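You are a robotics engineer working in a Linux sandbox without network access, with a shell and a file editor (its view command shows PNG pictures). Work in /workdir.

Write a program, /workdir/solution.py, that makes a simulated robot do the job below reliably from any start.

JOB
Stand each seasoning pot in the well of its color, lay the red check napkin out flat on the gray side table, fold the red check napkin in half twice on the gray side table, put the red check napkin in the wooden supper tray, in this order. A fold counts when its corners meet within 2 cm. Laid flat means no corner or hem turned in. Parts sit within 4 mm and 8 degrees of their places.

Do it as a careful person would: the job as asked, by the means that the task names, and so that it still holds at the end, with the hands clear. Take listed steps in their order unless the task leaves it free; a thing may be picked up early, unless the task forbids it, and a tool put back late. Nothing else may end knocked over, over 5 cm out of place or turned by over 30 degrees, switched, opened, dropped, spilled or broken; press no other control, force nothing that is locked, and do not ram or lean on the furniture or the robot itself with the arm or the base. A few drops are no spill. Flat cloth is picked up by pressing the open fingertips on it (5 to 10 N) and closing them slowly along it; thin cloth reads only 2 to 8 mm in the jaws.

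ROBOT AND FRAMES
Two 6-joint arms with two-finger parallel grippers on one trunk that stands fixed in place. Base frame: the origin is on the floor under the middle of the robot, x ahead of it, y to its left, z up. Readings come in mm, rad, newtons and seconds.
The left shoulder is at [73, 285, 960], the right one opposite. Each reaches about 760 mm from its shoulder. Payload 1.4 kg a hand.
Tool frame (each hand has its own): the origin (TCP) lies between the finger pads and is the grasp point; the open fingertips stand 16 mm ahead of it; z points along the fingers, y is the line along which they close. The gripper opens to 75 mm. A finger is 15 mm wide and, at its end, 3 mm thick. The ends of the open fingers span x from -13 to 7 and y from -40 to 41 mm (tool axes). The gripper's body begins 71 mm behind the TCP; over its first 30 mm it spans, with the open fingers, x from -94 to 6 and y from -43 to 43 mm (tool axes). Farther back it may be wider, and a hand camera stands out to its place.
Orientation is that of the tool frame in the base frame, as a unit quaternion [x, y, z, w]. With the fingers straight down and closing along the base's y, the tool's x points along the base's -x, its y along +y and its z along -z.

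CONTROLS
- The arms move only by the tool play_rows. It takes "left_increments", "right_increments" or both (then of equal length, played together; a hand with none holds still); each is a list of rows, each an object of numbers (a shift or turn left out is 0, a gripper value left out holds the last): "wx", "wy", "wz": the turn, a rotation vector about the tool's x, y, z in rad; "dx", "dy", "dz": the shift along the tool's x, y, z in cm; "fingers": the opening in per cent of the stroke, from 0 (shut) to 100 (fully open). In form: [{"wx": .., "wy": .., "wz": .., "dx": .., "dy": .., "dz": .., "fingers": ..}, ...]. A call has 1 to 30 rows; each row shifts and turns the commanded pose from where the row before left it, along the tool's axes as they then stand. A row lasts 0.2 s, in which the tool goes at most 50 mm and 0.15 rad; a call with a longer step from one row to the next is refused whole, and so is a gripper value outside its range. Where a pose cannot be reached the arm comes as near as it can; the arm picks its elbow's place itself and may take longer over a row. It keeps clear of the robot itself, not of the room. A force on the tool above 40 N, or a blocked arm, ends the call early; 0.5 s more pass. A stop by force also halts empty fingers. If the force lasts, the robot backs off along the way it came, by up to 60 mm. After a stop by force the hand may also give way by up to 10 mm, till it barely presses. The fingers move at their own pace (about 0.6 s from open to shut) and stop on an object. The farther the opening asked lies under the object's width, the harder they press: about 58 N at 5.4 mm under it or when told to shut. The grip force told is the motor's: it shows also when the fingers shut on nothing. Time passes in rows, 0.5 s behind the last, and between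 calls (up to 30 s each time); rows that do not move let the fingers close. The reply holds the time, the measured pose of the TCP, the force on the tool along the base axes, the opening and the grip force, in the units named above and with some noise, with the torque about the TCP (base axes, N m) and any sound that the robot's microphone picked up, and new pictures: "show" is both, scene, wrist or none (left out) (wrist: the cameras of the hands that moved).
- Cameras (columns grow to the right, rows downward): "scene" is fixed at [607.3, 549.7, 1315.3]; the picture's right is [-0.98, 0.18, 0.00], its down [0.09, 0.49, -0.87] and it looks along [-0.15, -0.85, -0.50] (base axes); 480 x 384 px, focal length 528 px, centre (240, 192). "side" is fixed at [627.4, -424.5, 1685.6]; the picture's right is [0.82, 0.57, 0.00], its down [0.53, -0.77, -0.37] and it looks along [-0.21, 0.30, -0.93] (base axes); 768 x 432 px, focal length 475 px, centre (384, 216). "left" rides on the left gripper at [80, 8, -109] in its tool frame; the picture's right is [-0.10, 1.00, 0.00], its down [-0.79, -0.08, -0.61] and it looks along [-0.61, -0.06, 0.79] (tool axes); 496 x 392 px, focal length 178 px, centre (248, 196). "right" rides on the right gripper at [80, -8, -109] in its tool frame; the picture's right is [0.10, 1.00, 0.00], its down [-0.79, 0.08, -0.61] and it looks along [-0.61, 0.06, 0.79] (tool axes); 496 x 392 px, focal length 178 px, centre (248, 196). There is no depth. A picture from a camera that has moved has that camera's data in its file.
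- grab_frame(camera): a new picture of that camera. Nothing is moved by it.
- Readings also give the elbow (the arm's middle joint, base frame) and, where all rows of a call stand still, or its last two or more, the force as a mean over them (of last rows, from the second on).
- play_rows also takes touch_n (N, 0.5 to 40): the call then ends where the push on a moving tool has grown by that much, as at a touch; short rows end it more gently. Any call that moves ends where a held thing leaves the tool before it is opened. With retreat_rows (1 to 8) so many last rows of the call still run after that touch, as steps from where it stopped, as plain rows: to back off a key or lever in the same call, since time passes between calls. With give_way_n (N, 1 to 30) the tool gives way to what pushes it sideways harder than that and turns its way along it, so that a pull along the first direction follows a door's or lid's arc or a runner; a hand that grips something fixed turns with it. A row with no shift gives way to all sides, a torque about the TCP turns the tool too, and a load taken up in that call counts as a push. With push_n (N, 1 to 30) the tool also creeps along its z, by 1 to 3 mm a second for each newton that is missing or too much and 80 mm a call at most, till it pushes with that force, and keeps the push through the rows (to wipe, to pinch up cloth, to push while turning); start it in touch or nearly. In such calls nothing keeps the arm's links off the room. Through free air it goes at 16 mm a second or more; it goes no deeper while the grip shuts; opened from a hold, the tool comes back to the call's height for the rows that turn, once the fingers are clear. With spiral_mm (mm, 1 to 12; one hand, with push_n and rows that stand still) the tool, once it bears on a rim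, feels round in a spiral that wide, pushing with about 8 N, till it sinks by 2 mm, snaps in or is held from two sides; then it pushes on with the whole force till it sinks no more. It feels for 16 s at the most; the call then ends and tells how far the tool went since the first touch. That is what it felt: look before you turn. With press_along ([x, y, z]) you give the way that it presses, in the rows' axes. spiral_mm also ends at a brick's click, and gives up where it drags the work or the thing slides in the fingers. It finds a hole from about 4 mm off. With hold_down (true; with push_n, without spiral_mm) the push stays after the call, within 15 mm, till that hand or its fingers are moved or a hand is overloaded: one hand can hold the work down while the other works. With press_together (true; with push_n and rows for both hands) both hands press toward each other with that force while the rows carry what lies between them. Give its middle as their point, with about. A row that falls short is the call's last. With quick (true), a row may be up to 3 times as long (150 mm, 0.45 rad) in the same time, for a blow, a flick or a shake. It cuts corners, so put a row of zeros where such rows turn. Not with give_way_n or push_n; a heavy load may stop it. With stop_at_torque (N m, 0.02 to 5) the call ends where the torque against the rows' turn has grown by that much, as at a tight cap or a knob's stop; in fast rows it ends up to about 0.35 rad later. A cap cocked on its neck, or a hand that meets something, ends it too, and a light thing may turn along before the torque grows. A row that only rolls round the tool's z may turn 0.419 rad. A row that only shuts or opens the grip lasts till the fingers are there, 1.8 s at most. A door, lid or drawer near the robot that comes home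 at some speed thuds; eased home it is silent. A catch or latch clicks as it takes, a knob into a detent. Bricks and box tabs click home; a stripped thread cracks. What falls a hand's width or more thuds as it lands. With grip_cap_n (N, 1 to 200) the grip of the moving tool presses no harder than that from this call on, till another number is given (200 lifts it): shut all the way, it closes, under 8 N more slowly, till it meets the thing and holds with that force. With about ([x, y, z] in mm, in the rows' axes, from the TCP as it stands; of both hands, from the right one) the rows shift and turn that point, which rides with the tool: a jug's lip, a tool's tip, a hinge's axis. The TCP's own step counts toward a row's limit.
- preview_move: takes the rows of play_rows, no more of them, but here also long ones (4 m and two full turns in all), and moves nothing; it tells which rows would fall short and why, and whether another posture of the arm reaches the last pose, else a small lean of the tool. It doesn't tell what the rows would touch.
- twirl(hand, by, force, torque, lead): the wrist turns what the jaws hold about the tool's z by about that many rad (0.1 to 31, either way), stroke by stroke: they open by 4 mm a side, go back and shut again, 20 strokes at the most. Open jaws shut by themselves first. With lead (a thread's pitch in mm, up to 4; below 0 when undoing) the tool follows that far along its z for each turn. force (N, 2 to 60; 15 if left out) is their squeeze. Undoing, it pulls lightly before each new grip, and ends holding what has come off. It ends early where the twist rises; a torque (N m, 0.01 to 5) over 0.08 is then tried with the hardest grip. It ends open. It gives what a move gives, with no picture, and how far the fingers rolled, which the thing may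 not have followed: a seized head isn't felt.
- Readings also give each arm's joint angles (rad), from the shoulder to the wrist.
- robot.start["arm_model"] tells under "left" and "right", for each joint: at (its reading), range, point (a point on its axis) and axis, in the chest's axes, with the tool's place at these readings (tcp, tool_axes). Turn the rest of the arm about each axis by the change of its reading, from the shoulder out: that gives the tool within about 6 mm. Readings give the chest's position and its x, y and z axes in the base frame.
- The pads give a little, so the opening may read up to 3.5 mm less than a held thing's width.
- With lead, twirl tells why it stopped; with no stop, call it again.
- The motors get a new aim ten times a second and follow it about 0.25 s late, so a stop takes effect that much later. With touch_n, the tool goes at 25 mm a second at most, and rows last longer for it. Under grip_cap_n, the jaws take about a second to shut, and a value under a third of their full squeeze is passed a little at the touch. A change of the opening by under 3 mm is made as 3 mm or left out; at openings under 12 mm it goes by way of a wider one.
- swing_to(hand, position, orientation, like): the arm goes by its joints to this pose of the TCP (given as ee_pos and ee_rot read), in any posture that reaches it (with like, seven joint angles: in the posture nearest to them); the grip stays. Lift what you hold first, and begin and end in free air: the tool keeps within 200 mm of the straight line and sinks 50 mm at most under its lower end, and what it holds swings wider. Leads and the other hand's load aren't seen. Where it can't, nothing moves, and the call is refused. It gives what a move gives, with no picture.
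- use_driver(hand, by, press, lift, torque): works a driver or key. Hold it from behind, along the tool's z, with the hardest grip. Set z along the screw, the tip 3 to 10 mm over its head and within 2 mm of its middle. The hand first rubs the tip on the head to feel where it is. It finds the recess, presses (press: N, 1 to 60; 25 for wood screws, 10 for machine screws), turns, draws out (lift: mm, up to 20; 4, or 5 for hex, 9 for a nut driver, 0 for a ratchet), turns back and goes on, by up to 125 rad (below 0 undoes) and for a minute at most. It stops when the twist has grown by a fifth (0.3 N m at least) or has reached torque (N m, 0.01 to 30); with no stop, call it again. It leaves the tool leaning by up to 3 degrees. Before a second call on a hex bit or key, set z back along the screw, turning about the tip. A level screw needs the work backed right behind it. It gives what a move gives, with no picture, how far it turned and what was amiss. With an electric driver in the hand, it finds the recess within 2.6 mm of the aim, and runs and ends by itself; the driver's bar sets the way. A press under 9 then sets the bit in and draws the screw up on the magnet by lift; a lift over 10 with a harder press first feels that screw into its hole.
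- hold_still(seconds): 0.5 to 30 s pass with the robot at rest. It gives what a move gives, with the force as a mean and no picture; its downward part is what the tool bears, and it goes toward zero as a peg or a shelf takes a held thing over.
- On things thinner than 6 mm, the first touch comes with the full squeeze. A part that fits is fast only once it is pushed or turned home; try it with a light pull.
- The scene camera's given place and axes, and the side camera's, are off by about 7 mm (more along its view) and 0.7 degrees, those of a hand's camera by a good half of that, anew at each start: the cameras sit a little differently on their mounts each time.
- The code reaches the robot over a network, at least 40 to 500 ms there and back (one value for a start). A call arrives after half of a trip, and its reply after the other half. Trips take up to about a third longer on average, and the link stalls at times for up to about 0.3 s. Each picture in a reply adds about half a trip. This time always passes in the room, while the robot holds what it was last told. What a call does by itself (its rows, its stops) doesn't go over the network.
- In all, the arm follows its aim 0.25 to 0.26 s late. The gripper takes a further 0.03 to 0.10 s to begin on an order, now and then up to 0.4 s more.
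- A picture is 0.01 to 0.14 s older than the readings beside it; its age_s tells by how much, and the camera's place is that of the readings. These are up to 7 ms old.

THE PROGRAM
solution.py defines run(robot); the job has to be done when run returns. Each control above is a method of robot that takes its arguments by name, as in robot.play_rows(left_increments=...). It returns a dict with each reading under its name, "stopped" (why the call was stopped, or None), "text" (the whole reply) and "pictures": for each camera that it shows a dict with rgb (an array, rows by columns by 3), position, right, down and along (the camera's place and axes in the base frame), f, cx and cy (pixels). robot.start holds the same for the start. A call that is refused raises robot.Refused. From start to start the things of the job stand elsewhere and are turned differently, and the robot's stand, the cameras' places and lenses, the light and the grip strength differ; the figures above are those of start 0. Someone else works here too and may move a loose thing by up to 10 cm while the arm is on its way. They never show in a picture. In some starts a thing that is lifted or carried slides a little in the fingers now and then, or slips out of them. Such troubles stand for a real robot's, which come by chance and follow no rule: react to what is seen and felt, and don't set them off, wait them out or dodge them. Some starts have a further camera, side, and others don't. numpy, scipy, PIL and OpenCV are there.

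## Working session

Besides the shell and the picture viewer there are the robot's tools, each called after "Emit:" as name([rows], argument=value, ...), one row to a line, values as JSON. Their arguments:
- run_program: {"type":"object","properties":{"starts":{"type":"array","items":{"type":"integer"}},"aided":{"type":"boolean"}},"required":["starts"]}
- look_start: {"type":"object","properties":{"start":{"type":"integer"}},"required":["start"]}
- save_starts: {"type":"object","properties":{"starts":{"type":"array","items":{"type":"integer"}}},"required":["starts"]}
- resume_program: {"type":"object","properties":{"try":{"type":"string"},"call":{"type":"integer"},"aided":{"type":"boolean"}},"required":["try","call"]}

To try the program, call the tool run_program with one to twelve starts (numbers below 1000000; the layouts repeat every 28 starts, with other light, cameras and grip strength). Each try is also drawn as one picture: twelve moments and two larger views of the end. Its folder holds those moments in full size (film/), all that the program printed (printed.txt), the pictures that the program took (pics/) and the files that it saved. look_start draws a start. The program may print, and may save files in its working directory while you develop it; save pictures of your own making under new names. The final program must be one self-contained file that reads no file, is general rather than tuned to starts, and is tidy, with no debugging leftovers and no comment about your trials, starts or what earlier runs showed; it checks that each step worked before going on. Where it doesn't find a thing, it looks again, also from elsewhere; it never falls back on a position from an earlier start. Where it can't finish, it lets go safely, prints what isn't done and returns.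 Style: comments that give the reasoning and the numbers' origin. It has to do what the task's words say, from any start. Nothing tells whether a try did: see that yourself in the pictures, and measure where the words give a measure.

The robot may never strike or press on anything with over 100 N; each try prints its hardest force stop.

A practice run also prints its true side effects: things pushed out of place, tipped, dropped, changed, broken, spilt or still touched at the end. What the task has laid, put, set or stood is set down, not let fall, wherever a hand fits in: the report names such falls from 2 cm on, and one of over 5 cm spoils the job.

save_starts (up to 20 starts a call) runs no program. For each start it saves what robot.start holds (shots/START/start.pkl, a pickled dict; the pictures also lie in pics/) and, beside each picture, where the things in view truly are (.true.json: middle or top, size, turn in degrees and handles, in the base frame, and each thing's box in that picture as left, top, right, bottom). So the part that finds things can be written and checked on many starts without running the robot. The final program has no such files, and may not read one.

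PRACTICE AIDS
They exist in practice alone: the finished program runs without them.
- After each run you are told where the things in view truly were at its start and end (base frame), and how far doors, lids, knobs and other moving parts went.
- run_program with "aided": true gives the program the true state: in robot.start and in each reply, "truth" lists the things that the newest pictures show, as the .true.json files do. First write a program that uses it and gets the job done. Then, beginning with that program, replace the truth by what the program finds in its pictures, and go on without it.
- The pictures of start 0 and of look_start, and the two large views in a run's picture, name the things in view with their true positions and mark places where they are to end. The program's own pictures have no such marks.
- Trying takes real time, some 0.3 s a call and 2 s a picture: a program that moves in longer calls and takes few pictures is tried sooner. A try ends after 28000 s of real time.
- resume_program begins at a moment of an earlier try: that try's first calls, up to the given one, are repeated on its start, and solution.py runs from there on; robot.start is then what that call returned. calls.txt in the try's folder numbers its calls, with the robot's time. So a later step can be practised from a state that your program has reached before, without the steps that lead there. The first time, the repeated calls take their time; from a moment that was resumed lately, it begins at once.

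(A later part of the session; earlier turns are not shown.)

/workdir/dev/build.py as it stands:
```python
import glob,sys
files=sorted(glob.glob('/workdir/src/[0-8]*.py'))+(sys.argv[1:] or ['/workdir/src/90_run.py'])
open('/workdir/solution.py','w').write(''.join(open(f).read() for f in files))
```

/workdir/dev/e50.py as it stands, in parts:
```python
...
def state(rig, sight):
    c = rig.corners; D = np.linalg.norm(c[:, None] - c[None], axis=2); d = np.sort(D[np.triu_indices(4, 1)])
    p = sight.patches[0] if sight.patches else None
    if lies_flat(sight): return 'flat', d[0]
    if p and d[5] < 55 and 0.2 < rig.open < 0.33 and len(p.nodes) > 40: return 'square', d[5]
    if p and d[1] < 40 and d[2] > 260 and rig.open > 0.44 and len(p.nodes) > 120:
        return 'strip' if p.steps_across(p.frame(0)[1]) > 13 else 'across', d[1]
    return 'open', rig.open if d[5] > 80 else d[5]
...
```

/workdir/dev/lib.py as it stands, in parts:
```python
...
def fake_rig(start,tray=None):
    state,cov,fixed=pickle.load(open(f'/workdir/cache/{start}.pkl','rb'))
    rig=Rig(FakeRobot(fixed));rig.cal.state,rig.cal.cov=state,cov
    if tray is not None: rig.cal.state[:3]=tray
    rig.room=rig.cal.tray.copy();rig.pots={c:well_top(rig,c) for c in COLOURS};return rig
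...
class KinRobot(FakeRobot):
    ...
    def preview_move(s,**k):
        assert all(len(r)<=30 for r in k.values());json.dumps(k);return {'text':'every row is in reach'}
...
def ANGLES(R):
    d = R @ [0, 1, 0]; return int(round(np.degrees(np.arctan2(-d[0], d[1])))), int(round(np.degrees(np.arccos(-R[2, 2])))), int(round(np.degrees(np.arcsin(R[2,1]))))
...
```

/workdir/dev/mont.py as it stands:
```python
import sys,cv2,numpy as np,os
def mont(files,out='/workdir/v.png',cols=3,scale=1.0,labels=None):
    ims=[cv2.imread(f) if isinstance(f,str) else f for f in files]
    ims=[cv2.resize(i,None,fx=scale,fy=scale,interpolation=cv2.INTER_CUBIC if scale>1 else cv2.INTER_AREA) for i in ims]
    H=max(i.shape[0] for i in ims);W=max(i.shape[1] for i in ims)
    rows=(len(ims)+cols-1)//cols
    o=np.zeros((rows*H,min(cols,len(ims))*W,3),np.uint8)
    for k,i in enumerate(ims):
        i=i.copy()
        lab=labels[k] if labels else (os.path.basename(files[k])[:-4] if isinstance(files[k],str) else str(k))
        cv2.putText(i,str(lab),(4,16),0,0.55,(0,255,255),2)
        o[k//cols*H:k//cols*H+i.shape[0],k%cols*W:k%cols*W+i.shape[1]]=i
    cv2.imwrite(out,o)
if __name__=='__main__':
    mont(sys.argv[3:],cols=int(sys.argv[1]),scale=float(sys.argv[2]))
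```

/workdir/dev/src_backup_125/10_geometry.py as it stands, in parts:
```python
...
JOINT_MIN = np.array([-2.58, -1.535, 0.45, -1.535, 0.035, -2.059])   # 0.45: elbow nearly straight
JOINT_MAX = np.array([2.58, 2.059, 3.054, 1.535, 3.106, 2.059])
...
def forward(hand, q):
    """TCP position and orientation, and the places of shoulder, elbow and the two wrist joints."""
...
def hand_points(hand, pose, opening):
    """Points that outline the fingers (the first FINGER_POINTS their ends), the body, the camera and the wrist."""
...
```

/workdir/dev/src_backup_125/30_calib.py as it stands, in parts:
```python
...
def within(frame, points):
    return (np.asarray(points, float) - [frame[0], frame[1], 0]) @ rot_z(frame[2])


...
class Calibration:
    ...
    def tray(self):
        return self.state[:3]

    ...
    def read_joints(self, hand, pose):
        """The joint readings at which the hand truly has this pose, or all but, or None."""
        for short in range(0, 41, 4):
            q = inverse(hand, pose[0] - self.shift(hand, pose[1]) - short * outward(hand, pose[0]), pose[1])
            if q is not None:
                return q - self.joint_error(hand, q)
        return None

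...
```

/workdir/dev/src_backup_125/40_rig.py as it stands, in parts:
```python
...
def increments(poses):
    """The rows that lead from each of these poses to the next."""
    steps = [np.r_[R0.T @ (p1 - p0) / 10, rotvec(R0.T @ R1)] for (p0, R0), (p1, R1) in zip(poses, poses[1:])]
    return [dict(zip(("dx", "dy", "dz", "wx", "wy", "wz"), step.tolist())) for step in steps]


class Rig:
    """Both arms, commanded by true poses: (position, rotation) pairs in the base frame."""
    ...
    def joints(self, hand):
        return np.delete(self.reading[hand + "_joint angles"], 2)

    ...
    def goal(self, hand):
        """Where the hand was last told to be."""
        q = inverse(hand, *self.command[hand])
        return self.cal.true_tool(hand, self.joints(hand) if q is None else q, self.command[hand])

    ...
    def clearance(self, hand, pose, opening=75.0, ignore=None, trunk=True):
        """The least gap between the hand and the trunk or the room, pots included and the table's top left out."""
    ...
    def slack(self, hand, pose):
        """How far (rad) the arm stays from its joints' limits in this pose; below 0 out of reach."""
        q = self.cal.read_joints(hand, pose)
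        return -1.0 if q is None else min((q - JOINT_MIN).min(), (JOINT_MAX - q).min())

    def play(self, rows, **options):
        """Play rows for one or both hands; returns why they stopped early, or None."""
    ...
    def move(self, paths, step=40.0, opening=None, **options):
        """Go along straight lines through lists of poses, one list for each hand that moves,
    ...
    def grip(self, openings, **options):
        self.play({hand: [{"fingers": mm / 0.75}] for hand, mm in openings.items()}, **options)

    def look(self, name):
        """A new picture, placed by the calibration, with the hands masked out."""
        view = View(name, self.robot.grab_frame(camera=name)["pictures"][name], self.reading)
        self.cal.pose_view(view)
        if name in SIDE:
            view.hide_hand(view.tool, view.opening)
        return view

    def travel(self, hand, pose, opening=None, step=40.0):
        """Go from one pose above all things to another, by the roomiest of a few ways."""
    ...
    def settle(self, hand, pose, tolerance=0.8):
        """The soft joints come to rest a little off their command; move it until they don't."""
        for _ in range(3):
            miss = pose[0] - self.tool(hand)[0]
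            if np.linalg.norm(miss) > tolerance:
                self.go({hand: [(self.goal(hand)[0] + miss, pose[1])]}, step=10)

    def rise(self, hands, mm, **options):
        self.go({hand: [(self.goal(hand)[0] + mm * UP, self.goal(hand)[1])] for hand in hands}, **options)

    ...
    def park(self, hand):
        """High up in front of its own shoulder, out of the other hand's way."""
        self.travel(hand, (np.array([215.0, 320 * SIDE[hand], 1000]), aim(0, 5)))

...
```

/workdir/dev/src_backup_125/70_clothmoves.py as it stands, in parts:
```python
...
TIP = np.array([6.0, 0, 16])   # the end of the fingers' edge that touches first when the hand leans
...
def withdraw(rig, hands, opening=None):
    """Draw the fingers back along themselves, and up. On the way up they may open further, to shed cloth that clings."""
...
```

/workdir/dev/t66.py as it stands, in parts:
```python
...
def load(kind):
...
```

View /workdir/runs/125_start171/film.png

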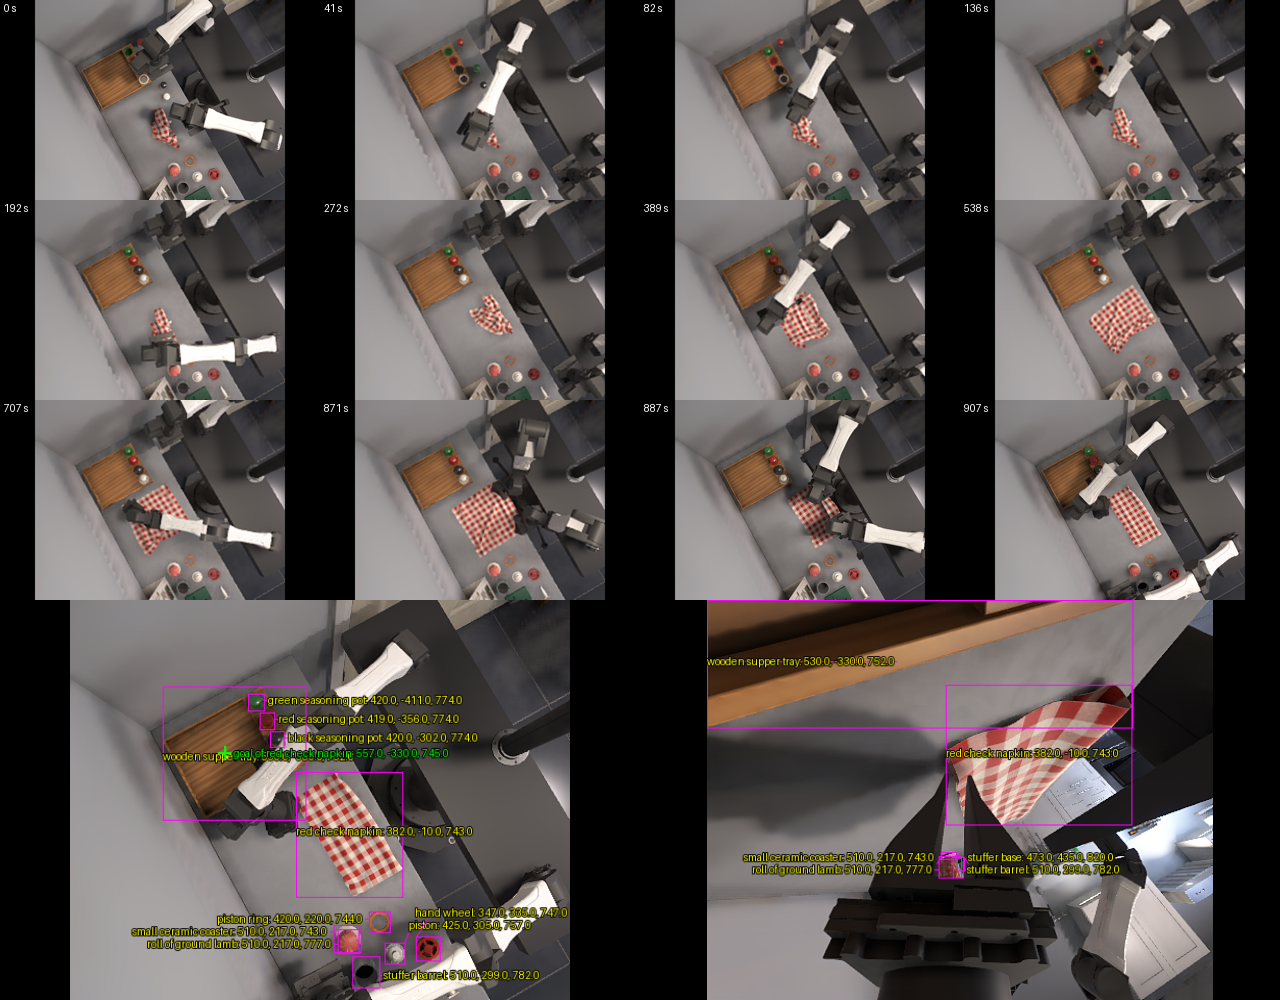

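```bash
cd /workdir/dev; ls ../runs/125_start171 ../runs/125_start171/views | head -20; cat > t95.py <<'EOF'
from lib import *
for s in (171,164,170,173,166,167,169,172,175):
    d=f'/workdir/runs/125_start{s}'
    fs=sorted(glob.glob(d+'/views/*left.pkl'))
    for f in fs:
        v=pickle.load(open(f,'rb'));r=v['reading']
        p,R=v['tools']['left'];t=within(v['tray'],p+R@TIP)
        if t[2]<760 and t[0]>-180:
            rig=fake_rig(s)
            print(s,f[-12:],'tip',t.round(),ANGLES(R),'q',np.array(r['left_joint angles']),'elbow',r['left_elbow'],[round(rig.slack('left',(p+k*np.array([36,0,8]),R)),2) for k in (0,.5,.8,1)])
EOF
python3 t95.py; grep -c combed ../runs/125_start*/log.txt
```

```text
../runs/125_start171:
cal.pkl
calls.txt
film
film.png
log.txt
pics
printed.txt
solution.py
views

../runs/125_start171/views:
001_right.pkl
002_right.pkl
003_right.pkl
004_right.pkl
005_right.pkl
006_left.pkl
007_left.pkl
008_left.pkl
171 088_left.pkl tip [-117.  453.  748.] (-89, 25, -25) q [ 0.48  1.11  0.    1.04  1.25  1.32 -1.08] elbow [286.9, 180.9, 1076.8] [np.float64(0.28), np.float64(0.17), np.float64(0.1), np.float64(0.03)]
164 106_left.pkl tip [-112.  430.  749.] (-85, 14, -11) q [ 0.45  1.06  0.    1.04  1.03  1.31 -0.95] elbow [286.0, 189.9, 1088.0] [np.float64(0.5), np.float64(0.4), np.float64(0.26), np.float64(0.14)]
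164 125_left.pkl tip [-126.  392.  749.] (-81, 40, -27) q [ 0.36  1.14  0.    0.99  1.05  0.85 -0.89] elbow [303.8, 208.8, 1070.0] [np.float64(0.48), np.float64(0.32), np.float64(0.12), np.float64(0.03)]
170 112_left.pkl tip [-110.  435.  750.] (-88, 11, -10) q [ 0.63  1.08  0.    1.04  1.1   1.42 -0.91] elbow [263.9, 151.1, 1085.1] [np.float64(0.43), np.float64(0.34), np.float64(0.27), np.float64(0.19)]
170 131_left.pkl tip [-122.  402.  749.] (-79, 46, -29) q [ 0.44  0.96  0.    1.4   0.67  0.78 -0.73] elbow [274.2, 198.9, 1110.9] [np.float64(0.75), np.float64(0.75), np.float64(0.71), np.float64(0.67)]
173 094_left.pkl tip [-100.  431.  751.] (-84, 14, -11) q [ 0.58  1.11  0.    0.97  1.14  1.36 -0.9 ] elbow [275.0, 158.8, 1077.0] [np.float64(0.39), np.float64(0.28), np.float64(0.15), np.float64(-0.03)]
173 113_left.pkl tip [-116.  406.  750.] (-80, 40, -28) q [ 0.47  1.13  0.    1.05  1.05  0.91 -0.84] elbow [291.0, 184.0, 1073.0] [np.float64(0.49), np.float64(0.37), np.float64(0.25), np.float64(0.12)]
166 094_left.pkl tip [-116.  443.  749.] (-76, 25, -13) q [ 0.69  1.05  0.    1.1   0.78  1.18 -0.66] elbow [253.1, 142.0, 1090.0] [np.float64(0.65), np.float64(0.5), np.float64(0.39), np.float64(0.3)]
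166 113_left.pkl tip [-127.  363.  751.] (-83, 47, -19) q [ 0.72  1.05  0.    1.23  0.36  0.89 -0.52] elbow [248.0, 136.0, 1090.0] [np.float64(0.78), np.float64(0.65), np.float64(0.56), np.float64(0.5)]
167 074_left.pkl tip [-112.  425.  750.] (-88, 11, -10) q [ 0.64  1.11  0.    0.98  1.14  1.38 -0.92] elbow [266.0, 148.0, 1077.9] [np.float64(0.4), np.float64(0.29), np.float64(0.2), np.float64(0.06)]
167 114_left.pkl tip [-112.  428.  750.] (-81, 40, -27) q [ 0.41  1.06  0.    1.16  0.99  0.84 -0.92] elbow [289.8, 200.0, 1087.9] [np.float64(0.54), np.float64(0.43), np.float64(0.36), np.float64(0.3)]
169 092_left.pkl tip [-107.  444.  749.] (-87, 27, -25) q [ 0.44  1.12  0.    1.03  1.23  1.19 -1.17] elbow [293.1, 190.9, 1074.9] [np.float64(0.3), np.float64(0.19), np.float64(0.11), np.float64(0.03)]
172 070_left.pkl tip [-105.  433.  750.] (-77, 25, -13) q [ 0.49  1.03  0.    1.11  0.83  1.17 -0.89] elbow [277.9, 184.1, 1095.0] [np.float64(0.66), np.float64(0.48), np.float64(0.36), np.float64(0.25)]
172 089_left.pkl tip [-114.  400.  748.] (-78, 46, -29) q [ 0.43  1.15  0.    1.    0.85  0.81 -0.85] elbow [298.1, 191.9, 1068.0] [np.float64(0.55), np.float64(0.34), np.float64(0.16), np.float64(-0.05)]
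172 131_left.pkl tip [-113.  440.  748.] (-80, 19, -11) q [ 0.53  1.06  0.    1.05  0.93  1.28 -0.94] elbow [276.9, 174.0, 1088.0] [np.float64(0.6), np.float64(0.41), np.float64(0.27), np.float64(0.15)]
172 150_left.pkl tip [-123.  398.  750.] (-79, 46, -29) q [ 0.44  1.11  0.    1.07  0.81  0.81 -0.84] elbow [292.0, 191.0, 1077.1] [np.float64(0.63), np.float64(0.44), np.float64(0.29), np.float64(0.16)]
175 076_left.pkl tip [-111.  436.  750.] (-80, 19, -11) q [ 0.62  1.07  0.    1.04  0.98  1.22 -0.72] elbow [264.9, 154.1, 1085.9] [np.float64(0.55), np.float64(0.42), np.float64(0.29), np.float64(0.17)]
175 095_left.pkl tip [-133.  397.  749.] (-81, 40, -27) q [ 0.57  1.12  0.    1.05  0.91  0.84 -0.66] elbow [276.0, 160.9, 1075.8] [np.float64(0.6), np.float64(0.42), np.float64(0.28), np.float64(0.16)]
175 147_left.pkl tip [-108.  436.  750.] (-81, 20, -12) q [ 0.61  1.07  0.    1.04  0.98  1.2  -0.73] elbow [266.1, 155.0, 1086.0] [np.float64(0.56), np.float64(0.41), np.float64(0.28), np.float64(0.16)]
175 178_left.pkl tip [-129.  394.  749.] (-80, 41, -28) q [ 0.57  1.15  0.    0.99  0.95  0.84 -0.64] elbow [279.0, 158.9, 1067.9] [np.float64(0.54), np.float64(0.34), np.float64(0.17), np.float64(-0.01)]
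../runs/125_start164/log.txt:2
../runs/125_start165/log.txt:1
../runs/125_start166/log.txt:2
../runs/125_start167/log.txt:4
../runs/125_start168/log.txt:0
../runs/125_start169/log.txt:1
../runs/125_start170/log.txt:2
../runs/125_start171/log.txt:0
../runs/125_start172/log.txt:4
../runs/125_start173/log.txt:2
../runs/125_start174/log.txt:0
../runs/125_start175/log.txt:4
```

View /workdir/runs/125_start164/film.png

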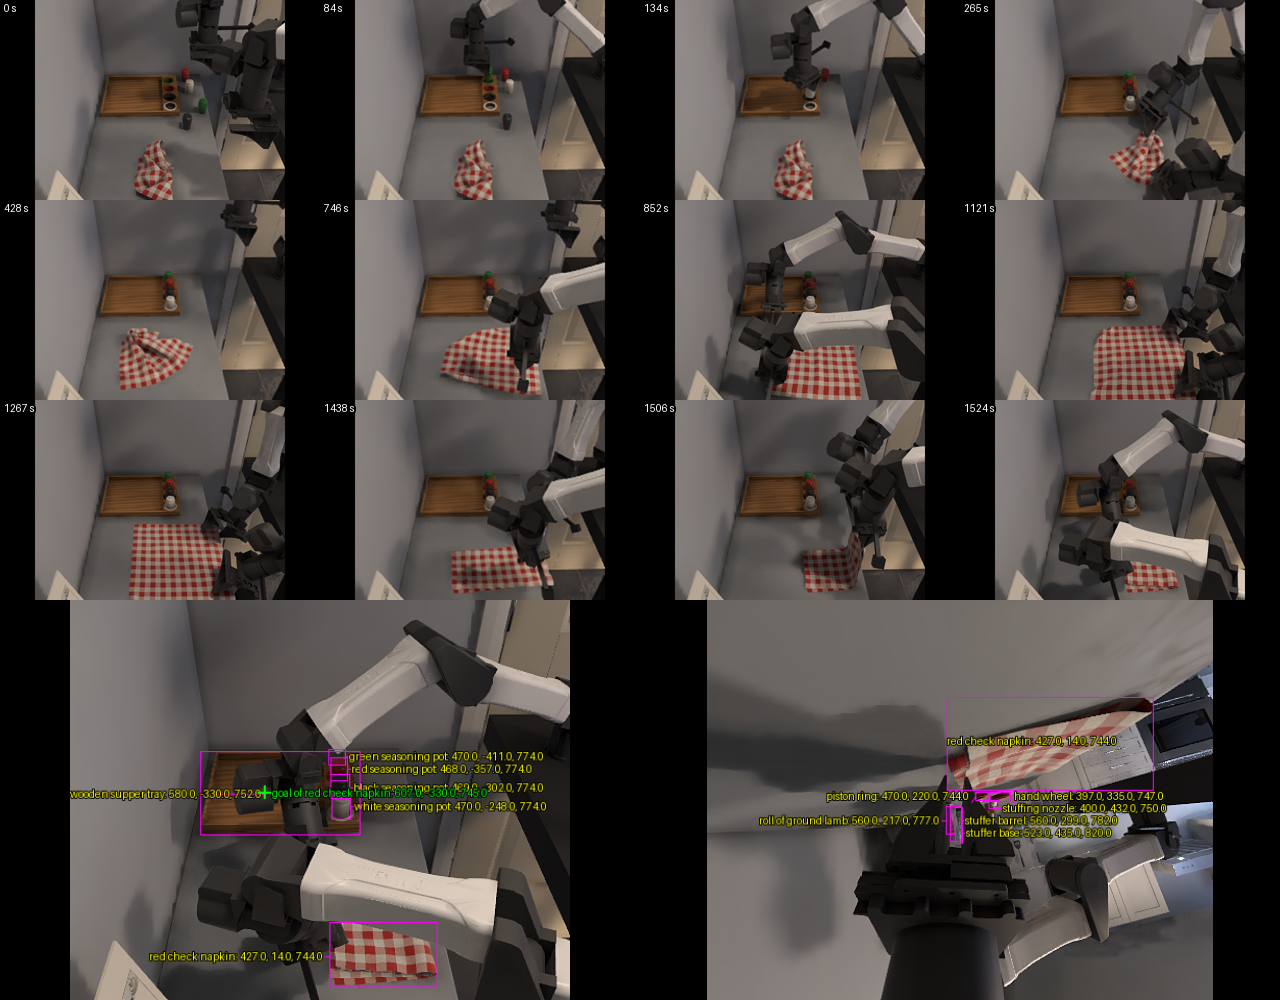

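```bash
cd /workdir/dev; ls ../runs/125_start171/film ../runs/125_start171/pics | tail -22; cat > t95.py <<'EOF'
from lib import *
for s,n in ((171,88),(164,125),(169,92),(167,74),(173,94)):
    v=pickle.load(open(f'/workdir/runs/125_start{s}/views/{n:03d}_left.pkl','rb'));p,R=v['tools']['left'];rig=fake_rig(s)
    print(s,[rig.cal.read_joints('left',(p+k*np.array([36,0,8]),R)) for k in (0,1)], np.array(v['reading']['left_joint angles']))
print(JOINT_MIN,JOINT_MAX)
import pickle
d=pickle.load(open('/workdir/shots/0/start.pkl','rb'));print([j['range'] for j in d['arm_model']['left']['joints']] if 'joints' in d['arm_model']['left'] else d['arm_model']['left'])
EOF
python3 t95.py; cat ../runs/125_start171/printed.txt | tail -5 | cut -c1-400; sed -n '/def read_joints/,/^$/p;/def true_tool/,/^$/p;/def joint_error/,/^$/p' ../src/30_calib.py
```

```text
543_scene.json
543_scene.png
550_scene.json
550_scene.png
551_left.json
551_left.png
552_right.json
552_right.png
555_scene.json
555_scene.png
556_left.json
556_left.png
557_right.json
557_right.png
560_scene.json
560_scene.png
562_scene.json
562_scene.png
563_left.json
563_left.png
564_right.json
564_right.png
171 [array([ 0.48,  1.11,  1.04,  1.26,  1.32, -1.08]), array([ 0.45,  1.32,  0.58,  1.51,  1.33, -1.11])] [ 0.48  1.11  0.    1.04  1.25  1.32 -1.08]
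164 [array([ 0.36,  1.14,  0.99,  1.05,  0.85, -0.89]), array([ 0.33,  1.38,  0.48,  1.35,  0.86, -0.92])] [ 0.36  1.14  0.    0.99  1.05  0.85 -0.89]
169 [array([ 0.44,  1.12,  1.03,  1.23,  1.19, -1.17]), array([ 0.41,  1.35,  0.54,  1.51,  1.2 , -1.2 ])] [ 0.44  1.12  0.    1.03  1.23  1.19 -1.17]
167 [array([ 0.64,  1.11,  0.98,  1.14,  1.38, -0.92]), array([ 0.59,  1.33,  0.51,  1.4 ,  1.38, -0.96])] [ 0.64  1.11  0.    0.98  1.14  1.38 -0.92]
173 [array([ 0.58,  1.11,  0.97,  1.14,  1.36, -0.9 ]), array([ 0.54,  1.37,  0.42,  1.44,  1.36, -0.94])] [ 0.58  1.11  0.    0.97  1.14  1.36 -0.9 ]
[-2.58 -1.53  0.45 -1.53  0.04 -2.06] [2.58 2.06 3.05 1.53 3.11 2.06]
{'at': [0.85661, 0.47141, 0.0, 1.32837, 1.33832, 1.57254, 0.85451], 'range': [[-2.58309, 3.01942], [-1.53589, 2.05949], [0.0, 0.0], [0.03491, 3.05433], [-1.53589, 1.53589], [0.03491, 3.10669], [-2.05949, 2.05949]], 'point': [[60.0, 300.0, -40.9], [73.1, 284.9, 0.0], [73.1, 284.9, 0.0], [151.6, 194.3, 235.2], [316.8, 3.7, 238.0], [342.9, -26.3, 164.1], [317.2, 3.5, 128.7]], 'axis': [[0.0, 0.0, -1.0], [0.7556, 0.6551, 0.0], [0.0, 0.0, 0.0], [0.7556, 0.6551, 0.0], [0.7556, 0.6551, 0.0], [0.6551, -0.7556, 0.0034], [-0.0035, 0.0015, 1.0]], 'slides': [False, False, False, False, False, False, False], 'tcp': [273.6, 3.4, -2.4], 'tool_axes': [[-1.0, 0.0021, -0.0035], [0.0021, 1.0, -0.0015], [0.0035, -0.0015, -1.0]]}
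0.19 0.28 0.56 0.56 0.72 0.84 0.9 fl279 (stopped in row 6 (left hand): ) END stopped in row 10 (left hand): the arm was blocked; the commanded pose is now the measured one
    def joint_error(self, hand, q, state=None):
        x = (self.state if state is None else state)[self.slots[hand]]
        return x[:6] + np.r_[0, x[6:9] * gravity_moments(hand, q), 0, 0]

    def true_tool(self, hand, q, read, state=None, play=0.0):
        p0, R0, _ = forward(hand, q)
        p1, R1, _ = forward(hand, q + self.joint_error(hand, q, state) + play)
        return read[0] + p1 - p0 + self.shift(hand, R1, state), R1 @ R0.T @ read[1]

    def read_joints(self, hand, pose):
        """The joint readings at which the hand truly has this pose, or all but, or None."""
        for short in range(0, 41, 4):
            q = inverse(hand, pose[0] - self.shift(hand, pose[1]) - short * outward(hand, pose[0]), pose[1])
            if q is not None:
                return q - self.joint_error(hand, q)
        return None
```

```bash
cd /workdir; cat > dev/e70.py <<'EOF'


def run(robot):
    rig = Rig(robot); rig.room = np.array([530., -330, 0]); rig.cal.state[:3] = rig.room
    q = np.array([0.48, 0.80, 1.04, 1.26, 1.32, -1.08])
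    rig.park('right')
    rig.travel('left', forward('left', q)[:2], opening=14)
    print('at', rig.joints('left'), rig.reading['left_ee_pos'])
    d = forward('left', [0.45, 1.01, 0.58, 1.51, 1.33, -1.11])[0] - forward('left', q)[0]
    p, R = rig.command['left']
    rows = increments([(p + k * d / 6, R) for k in range(8)])
    print(robot.preview_move(left_increments=rows)['text'])
    rig.play({'left': rows}); print(rig.reading['text'][:900])
    np.set_printoptions(precision=2)
    for k in range(2):
        rig.play({'left': rows[:1]}); print(rig.reading['stopped'], rig.joints('left'), rig.reading['left_ee_pos'], rig.reading['left_ft_force'], rig.reading['text'][:200])
    for k in range(3):
        rig.rise(['left'], 10); print(rig.reading['stopped'], rig.joints('left'), rig.reading['left_ee_pos'], rig.reading['left_ft_force'], rig.reading['text'][:200])
EOF
python3 dev/build.py dev/devtools.py dev/cloth3.py dev/e70.py
```

```text
(no output)
```

Emit:
run_program(starts=[171], aided=true)

```text
start 171: the program ran to its end; ended at 12 s after 9 calls; force stops 0; side effects: none; picture: runs/126_start171/film.png
truly, at the start (base frame, mm): white seasoning pot middle [364.0, -115.0, 768.0], turned 25.0 degrees; black seasoning pot middle [348.0, -172.0, 768.0], turned -169.0 degrees; red seasoning pot middle [343.0, -420.0, 768.0], turned -83.0 degrees; green seasoning pot middle [334.0, -265.0, 768.0], turned 175.0 degrees; red check napkin middle [453.0, 10.0, 762.0], its own corners [[399.0, 4.0, 741.0], [447.0, -70.0, 741.0], [501.0, -39.0, 755.0], [434.0, 132.0, 741.0]], 19% lying open; gray side table top [485.0, 115.0, 740.0], turned -90.0 degrees; wooden supper tray top [557.0, -330.0, 745.0], turned -90.0 degrees; piston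 ring middle [420.0, 220.0, 744.0], turned -90.0 degrees; roll of ground lamb middle [510.0, 217.0, 777.0], turned -90.0 degrees; wooden supper tray middle [530.0, -330.0, 752.0], turned -90.0 degrees; small ceramic coaster middle [510.0, 217.0, 743.0], turned 0.0 degrees; piston middle [425.0, 305.0, 757.0], turned -90.0 degrees; hand wheel middle [347.0, 335.0, 747.0], turned -90.0 degrees; stuffer barrel middle [510.0, 299.0, 782.0], turned -90.0 degrees
truly, at the end (base frame, mm): white seasoning pot middle [364.0, -115.0, 768.0], turned 25.0 degrees; black seasoning pot middle [348.0, -172.0, 768.0], turned -169.0 degrees; red seasoning pot middle [343.0, -420.0, 768.0], turned -83.0 degrees; green seasoning pot middle [334.0, -265.0, 768.0], turned 175.0 degrees; red check napkin middle [453.0, 10.0, 762.0], its own corners [[399.0, 4.0, 741.0], [447.0, -70.0, 741.0], [501.0, -39.0, 755.0], [434.0, 132.0, 741.0]], 19% lying open; gray side table top [485.0, 115.0, 740.0], turned -90.0 degrees; wooden supper tray top [557.0, -330.0, 745.0], turned -90.0 degrees; roll of ground lamb middle [510.0, 217.0, 777.0], turned -90.0 degrees; small ceramic coaster middle [510.0, 217.0, 743.0], turned 0.0 degrees; piston ring middle [420.0, 220.0, 744.0], turned -90.0 degrees; stuffer barrel middle [510.0, 299.0, 782.0], turned -90.0 degrees; piston middle [425.0, 305.0, 757.0], turned -90.0 degrees; hand wheel middle [347.0, 335.0, 747.0], turned -90.0 degrees; leaflet middle [629.0, 435.0, 887.0], turned -90.0 degrees; wooden supper tray middle [530.0, -330.0, 752.0], turned -90.0 degrees; stuffer base middle [473.0, 435.0, 820.0], turned -90.0 degrees
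 (1 is at the shoulder); short by 5.0 mm and 0.0 rad; no clear posture reaches the last pose from here; it does with the tool turned by [0.192, -0.175, 0.035] rad about the base axes)
t: 7.6
left_ee_pos: [531.3, 72.3, 912.0]
left_ee_rot: [0.703, 0.693, -0.083, 0.141]
left_ft_force: [-8.0, 3.3, -4.6]
left_moment: [-0.42, -0.91, 0.02]
left_gripper_width: 14.1
left_grasp_force: 0.1
left_joint angles: [0.445, 1.023, 0.0, 0.557, 1.349, 1.321, -1.114]
left_elbow: [281.0, 194.9, 1098.0]
left hand out of reach, approached as far as the arm can: row 7 (row 7: joint 4 at its end (1 is at the shoulder); short by 5.0 mm and 0.0 rad)
right_ee_pos: [215.3, -320.8, 999.0]
right_ee_rot: [0.004, 0.999, -0.002, 0.044]
right_ft_force: [1.4, 0.1, 0.9]
right_moment: [-0.03, 0.0, 0.02]
right_gripper_width: 75.0
right_grasp_force: 0.1
right_joint angles: [-0.11, -0.351, 0.0, 2.025, 1.379, 1.564, -0.103]
right_elbow: [-10.1, -292.1, 1208.0]
left joints allow a turn about the tool's z of: [0.873, 0.0]
chest position: [0.1, -0.0, 960.0]
chest axes: [[1.0, 0.0, 0.0], [0.0, 1.0, 0.0], [0.0, 0.0,
None [ 0.44  1.03  0.53  1.34  1.32 -1.11] [539.1, 69.2, 914.9] [-8.9, 3.3, -4.6] t: 8.5
left_ee_pos: [539.1, 69.2, 914.9]
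left_ee_rot: [0.702, 0.69, -0.077, 0.155]
left_ft_force: [-8.9, 3.3, -4.6]
left_moment: [-0.47, -1.05, 0.02]
left_gripper_width: 14.1
left_grasp_force: 0.0
lef
None [ 0.44  1.03  0.53  1.34  1.32 -1.11] [538.2, 71.1, 914.1] [-7.1, 2.5, -5.0] t: 9.5
left_ee_pos: [538.2, 71.1, 914.1]
left_ee_rot: [0.702, 0.692, -0.078, 0.152]
left_ft_force: [-7.1, 2.5, -5.0]
left_moment: [-0.48, -1.04, 0.04]
left_gripper_width: 14.1
left_grasp_force: 0.1
le
None [ 0.44  1.03  0.52  1.34  1.32 -1.11] [541.1, 69.8, 918.9] [2.4, -1.4, -3.0] t: 10.4
left_ee_pos: [541.1, 69.8, 918.9]
left_ee_rot: [0.702, 0.69, -0.075, 0.161]
left_ft_force: [2.4, -1.4, -3.0]
left_moment: [-0.5, -1.0, -0.05]
left_gripper_width: 14.1
left_grasp_force: 0.1
lef
None [ 0.44  1.02  0.54  1.35  1.32 -1.11] [536.6, 71.2, 921.8] [2.4, -2.3, -2.0] t: 11.4
left_ee_pos: [536.6, 71.2, 921.8]
left_ee_rot: [0.703, 0.691, -0.075, 0.155]
left_ft_force: [2.4, -2.3, -2.0]
left_moment: [-0.43, -0.89, 0.0]
left_gripper_width: 14.1
left_grasp_force: 0.1
le
None [ 0.44  1.01  0.54  1.35  1.32 -1.11] [535.9, 71.7, 924.7] [-9.2, 3.3, -4.7] t: 12.3
left_ee_pos: [535.9, 71.7, 924.7]
left_ee_rot: [0.702, 0.691, -0.076, 0.157]
left_ft_force: [-9.2, 3.3, -4.7]
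left_moment: [-0.49, -0.99, -0.02]
left_gripper_width: 14.1
left_grasp_force: 0.0
```

```bash
cd /workdir; cat runs/126_start171/printed.txt runs/126_start171/log.txt | cut -c1-500; cd dev; python3 - <<'EOF'
from lib import *
import os
fs=sorted(glob.glob('/workdir/runs/125_start171/film/*'));print([os.path.basename(f) for f in fs])
EOF
```

```text
at [ 0.5  0.8  1.   1.3  1.3 -1.1] [458.7, 86.8, 891.6]
left hand would fall short: row 7 (row 7: joint 4 at its end (1 is at the shoulder); short by 5.0 mm and 0.0 rad; no clear posture reaches the last pose from here; it does with the tool turned by [0.192, -0.175, 0.035] rad about the base axes)
t: 7.6
left_ee_pos: [531.3, 72.3, 912.0]
left_ee_rot: [0.703, 0.693, -0.083, 0.141]
left_ft_force: [-8.0, 3.3, -4.6]
left_moment: [-0.42, -0.91, 0.02]
left_gripper_width: 14.1
left_grasp_force: 0.1
left_joint angles: [0.445, 1.023, 0.0, 0.557, 1.349, 1.321, -1.114]
left_elbow: [281.0, 194.9, 1098.0]
left hand out of reach, approached as far as the arm can: row 7 (row 7: joint 4 at its end (1 is at the shoulder); short by 5.0 mm and 0.0 rad)
right_ee_pos: [215.3, -320.8, 999.0]
right_ee_rot: [0.004, 0.999, -0.002, 0.044]
right_ft_force: [1.4, 0.1, 0.9]
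right_moment: [-0.03, 0.0, 0.02]
right_gripper_width: 75.0
right_grasp_force: 0.1
right_joint angles: [-0.11, -0.351, 0.0, 2.025, 1.379, 1.564, -0.103]
right_elbow: [-10.1, -292.1, 1208.0]
left joints allow a turn about the tool's z of: [0.873, 0.0]
chest position: [0.1, -0.0, 960.0]
chest axes: [[1.0, 0.0, 0.0], [0.0, 1.0, 0.0], [0.0, 0.0,
None [ 0.44  1.03  0.53  1.34  1.32 -1.11] [539.1, 69.2, 914.9] [-8.9, 3.3, -4.6] t: 8.5
left_ee_pos: [539.1, 69.2, 914.9]
left_ee_rot: [0.702, 0.69, -0.077, 0.155]
left_ft_force: [-8.9, 3.3, -4.6]
left_moment: [-0.47, -1.05, 0.02]
left_gripper_width: 14.1
left_grasp_force: 0.0
lef
None [ 0.44  1.03  0.53  1.34  1.32 -1.11] [538.2, 71.1, 914.1] [-7.1, 2.5, -5.0] t: 9.5
left_ee_pos: [538.2, 71.1, 914.1]
left_ee_rot: [0.702, 0.692, -0.078, 0.152]
left_ft_force: [-7.1, 2.5, -5.0]
left_moment: [-0.48, -1.04, 0.04]
left_gripper_width: 14.1
left_grasp_force: 0.1
le
None [ 0.44  1.03  0.52  1.34  1.32 -1.11] [541.1, 69.8, 918.9] [2.4, -1.4, -3.0] t: 10.4
left_ee_pos: [541.1, 69.8, 918.9]
left_ee_rot: [0.702, 0.69, -0.075, 0.161]
left_ft_force: [2.4, -1.4, -3.0]
left_moment: [-0.5, -1.0, -0.05]
left_gripper_width: 14.1
left_grasp_force: 0.1
lef
None [ 0.44  1.02  0.54  1.35  1.32 -1.11] [536.6, 71.2, 921.8] [2.4, -2.3, -2.0] t: 11.4
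left_ee_pos: [536.6, 71.2, 921.8]
left_ee_rot: [0.703, 0.691, -0.075, 0.155]
left_ft_force: [2.4, -2.3, -2.0]
left_moment: [-0.43, -0.89, 0.0]
left_gripper_width: 14.1
left_grasp_force: 0.1
le
None [ 0.44  1.01  0.54  1.35  1.32 -1.11] [535.9, 71.7, 924.7] [-9.2, 3.3, -4.7] t: 12.3
left_ee_pos: [535.9, 71.7, 924.7]
left_ee_rot: [0.702, 0.691, -0.076, 0.157]
left_ft_force: [-9.2, 3.3, -4.7]
left_moment: [-0.49, -0.99, -0.02]
left_gripper_width: 14.1
left_grasp_force: 0.0

   TEXT ['left hand out of reach, approached as far as the arm can: row 7 (row 7: joint 4 at its end (1 is at the shoulder); short by 5.0 mm and 0.0 rad)']
   TEXT ['left hand out of reach, approached as far as the arm can: row 1 (row 1: joint 4 at its end (1 is at the shoulder); short by 5.0 mm and 0.0 rad)']
   TEXT ['left hand out of reach, approached as far as the arm can: row 1 (row 1: joint 4 at its end (1 is at the shoulder); short by 4.0 mm and 0.0 rad)']
   TEXT ['left hand out of reach, approached as far as the arm can: row 1 (row 1: joint 4 at its end (1 is at the shoulder); short by 7.0 mm and 0.0 rad)']
   TEXT ['left hand out of reach, approached as far as the arm can: row 1 (row 1: joint 4 at its end (1 is at the shoulder); short by 7.0 mm and 0.0 rad)']
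   TEXT ['left hand out of reach, approached as far as the arm can: row 1 (row 1: joint 4 at its end (1 is at the shoulder); short by 7.0 mm and 0.0 rad)']
['00_0s.png', '01_41s.png', '02_82s.png', '03_136s.png', '04_192s.png', '05_272s.png', '06_389s.png', '07_538s.png', '08_707s.png', '09_871s.png', '10_887s.png', '11_907s.png']
```

```bash
cd /workdir; cat > dev/e70.py <<'EOF'


def run(robot):
    rig = Rig(robot); rig.cal.state, rig.cal.cov, _ = pickle.load(open('/workdir/cache/171.pkl', 'rb')); rig.room = rig.cal.tray.copy()
    v = pickle.load(open('/workdir/runs/125_start171/views/088_left.pkl', 'rb')); p, R = v['tools']['left']
    np.set_printoptions(precision=2)
    def say(tag): print(tag, rig.reading['stopped'], rig.joints('left'), rig.reading['left_ee_pos'], rig.reading['left_ft_force'], rig.reading['left_moment'])
    rig.park('right')
    rig.travel('left', (p + [-60, 0, 100], R), opening=14); say('above')
    rig.move({'left': [(p + [-20, 0, 30], R), (p, R)]}, step=10); rig.settle('left', (p, R)); say('down')
    print(rig.clearance('left', (p + [36, 0, 8], R), 14), hand_points('left', (p + [36, 0, 8], R), 14)[-13:].round())
    rig.move({'left': [(rig.goal('left')[0] + [36, 0, 8], rig.goal('left')[1])]}, step=7); say('comb')
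    print(rig.reading['text'][:700])
    rig.look('scene')
    try:
        rig.grip({'left': 36}); say('grip'); withdraw(rig, ['left'], 65); say('withdrawn'); rig.look('scene'); rig.park('left'); say('parked')
    except Trouble as e: print(e); say('trouble')
EOF
python3 dev/build.py dev/devtools.py dev/cloth3.py dev/e70.py
```

```text
(no output)
```

Emit:
run_program(starts=[171], aided=true)

```text
start 171: the program ran to its end; ended at 20 s after 11 calls; force stops 0; side effects: none; picture: runs/127_start171/film.png
truly, at the start (base frame, mm): white seasoning pot middle [364.0, -115.0, 768.0], turned 25.0 degrees; black seasoning pot middle [348.0, -172.0, 768.0], turned -169.0 degrees; red seasoning pot middle [343.0, -420.0, 768.0], turned -83.0 degrees; green seasoning pot middle [334.0, -265.0, 768.0], turned 175.0 degrees; red check napkin middle [453.0, 10.0, 762.0], its own corners [[399.0, 4.0, 741.0], [447.0, -70.0, 741.0], [501.0, -39.0, 755.0], [434.0, 132.0, 741.0]], 19% lying open; gray side table top [485.0, 115.0, 740.0], turned -90.0 degrees; wooden supper tray top [557.0, -330.0, 745.0], turned -90.0 degrees; piston ring middle [420.0, 220.0, 744.0], turned -90.0 degrees; roll of ground lamb middle [510.0, 217.0, 777.0], turned -90.0 degrees; wooden supper tray middle [530.0, -330.0, 752.0], turned -90.0 degrees; small ceramic coaster middle [510.0, 217.0, 743.0], turned 0.0 degrees; piston middle [425.0, 305.0, 757.0], turned -90.0 degrees; hand wheel middle [347.0, 335.0, 747.0], turned -90.0 degrees; stuffer barrel middle [510.0, 299.0, 782.0], turned -90.0 degrees
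truly, at the end (base frame, mm): white seasoning pot middle [364.0, -115.0, 768.0], turned 25.0 degrees; black seasoning pot middle [348.0, -172.0, 768.0], turned -169.0 degrees; red seasoning pot middle [343.0, -420.0, 768.0], turned -83.0 degrees; green seasoning pot middle [334.0, -265.0, 768.0], turned 175.0 degrees; red check napkin middle [477.0, 3.0, 758.0], its own corners [[414.0, 19.0, 741.0], [436.0, -66.0, 741.0], [494.0, -58.0, 751.0], [518.0, 111.0, 741.0]], 20% lying open; gray side table top [485.0, 115.0, 740.0], turned -90.0 degrees; wooden supper tray top [557.0, -330.0, 745.0], turned -90.0 degrees; hand wheel middle [347.0, 335.0, 747.0], turned -90.0 degrees; stuffing nozzle middle [350.0, 432.0, 750.0], turned 0.0 degrees; piston middle [425.0, 305.0, 757.0], turned -90.0 degrees; piston ring middle [420.0, 220.0, 744.0], turned -90.0 degrees; stuffer barrel middle [510.0, 299.0, 782.0], turned -90.0 degrees; stuffer base middle [473.0, 435.0, 820.0], turned -90.0 degrees; roll of ground lamb middle [510.0, 217.0, 777.0], turned -90.0 degrees; wooden supper tray middle [530.0, -330.0, 752.0], turned -90.0 degrees; small ceramic coaster middle [510.0, 217.0, 743.0], turned 0.0 degrees
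above None [ 0.55  0.73  1.33  1.32  1.29 -1.01] [360.7, 104.0, 863.3] [-1.8, 1.7, -0.4] [0.03, 0.0, 0.03]
down None [ 0.48  1.11  1.04  1.25  1.31 -1.08] [421.8, 105.2, 762.2] [-3.1, 1.5, 0.9] [-0.03, -0.01, 0.05]
19.621933357422336 [[478. 192. 851.]
 [501. 192. 840.]
 [524. 192. 830.]
 [487. 232. 871.]
 [510. 232. 860.]
 [533. 232. 850.]
 [505. 212. 908.]
 [528. 212. 898.]
 [550. 213. 887.]
 [607.  18. 925.]
 [632.  73. 925.]
 [514.  44. 925.]
 [551. 126. 925.]]
comb None [ 0.45  1.3   0.57  1.33  1.32 -1.08] [500.4, 83.4, 773.3] [-14.2, 5.8, 18.1] [-0.73, -1.62, 0.01]
t: 11.3
left_ee_pos: [500.4, 83.4, 773.3]
left_ee_rot: [0.686, 0.717, -0.127, 0.01]
left_ft_force: [-14.2, 5.8, 18.1]
left_moment: [-0.73, -1.62, 0.01]
left_gripper_width: 13.1
left_grasp_force: 0.0
left_joint angles: [0.45, 1.297, 0.0, 0.572, 1.332, 1.321, -1.084]
left_elbow: [306.9, 180.9, 1031.2]
right_ee_pos: [215.8, -317.5, 998.2]
right_ee_rot: [0.01, 1.0, -0.008, 0.021]
right_ft_force: [0.0, 0.3, 1.1]
right_moment: [-0.04, -0.03, -0.02]
right_gripper_width: 75.0
right_grasp_force: 0.0
right_joint angles: [-0.08, -0.309, 0.0, 2.007, 1.401, 1.583, -0.061]
right_elbow: [-0.1, -295.1, 1211.0]
left joints allow a turn about the tool's z of: [0.873, 0.0]
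chest position: [-0.3, -0.0, 960.0]
c
grip None [ 0.45  1.31  0.59  1.33  1.32 -1.1 ] [494.1, 86.0, 764.0] [-10.8, 3.4, 0.3] [-0.46, -0.94, 0.05]
withdrawn None [ 0.45  1.05  0.81  1.38  1.33 -1.09] [469.7, 97.1, 835.7] [6.5, -2.5, -0.1] [0.02, -0.01, 0.01]
parked None [-0.11 -0.43  2.04  1.35  1.57 -0.09] [214.9, 321.2, 1004.8] [0.4, 0.7, 0.9] [-0.04, 0.02, -0.03]
```

```bash
cd /workdir; cat runs/127_start171/printed.txt runs/127_start171/log.txt | cut -c1-300
```

```text
above None [ 0.55  0.73  1.33  1.32  1.29 -1.01] [360.7, 104.0, 863.3] [-1.8, 1.7, -0.4] [0.03, 0.0, 0.03]
down None [ 0.48  1.11  1.04  1.25  1.31 -1.08] [421.8, 105.2, 762.2] [-3.1, 1.5, 0.9] [-0.03, -0.01, 0.05]
19.621933357422336 [[478. 192. 851.]
 [501. 192. 840.]
 [524. 192. 830.]
 [487. 232. 871.]
 [510. 232. 860.]
 [533. 232. 850.]
 [505. 212. 908.]
 [528. 212. 898.]
 [550. 213. 887.]
 [607.  18. 925.]
 [632.  73. 925.]
 [514.  44. 925.]
 [551. 126. 925.]]
comb None [ 0.45  1.3   0.57  1.33  1.32 -1.08] [500.4, 83.4, 773.3] [-14.2, 5.8, 18.1] [-0.73, -1.62, 0.01]
t: 11.3
left_ee_pos: [500.4, 83.4, 773.3]
left_ee_rot: [0.686, 0.717, -0.127, 0.01]
left_ft_force: [-14.2, 5.8, 18.1]
left_moment: [-0.73, -1.62, 0.01]
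left_gripper_width: 13.1
left_grasp_force: 0.0
left_joint angles: [0.45, 1.297, 0.0, 0.572, 1.332, 1.321, -1.084]
left_elbow: [306.9, 180.9, 1031.2]
right_ee_pos: [215.8, -317.5, 998.2]
right_ee_rot: [0.01, 1.0, -0.008, 0.021]
right_ft_force: [0.0, 0.3, 1.1]
right_moment: [-0.04, -0.03, -0.02]
right_gripper_width: 75.0
right_grasp_force: 0.0
right_joint angles: [-0.08, -0.309, 0.0, 2.007, 1.401, 1.583, -0.061]
right_elbow: [-0.1, -295.1, 1211.0]
left joints allow a turn about the tool's z of: [0.873, 0.0]
chest position: [-0.3, -0.0, 960.0]
c
grip None [ 0.45  1.31  0.59  1.33  1.32 -1.1 ] [494.1, 86.0, 764.0] [-10.8, 3.4, 0.3] [-0.46, -0.94, 0.05]
withdrawn None [ 0.45  1.05  0.81  1.38  1.33 -1.09] [469.7, 97.1, 835.7] [6.5, -2.5, -0.1] [0.02, -0.01, 0.01]
parked None [-0.11 -0.43  2.04  1.35  1.57 -0.09] [214.9, 321.2, 1004.8] [0.4, 0.7, 0.9] [-0.04, 0.02, -0.03]
```

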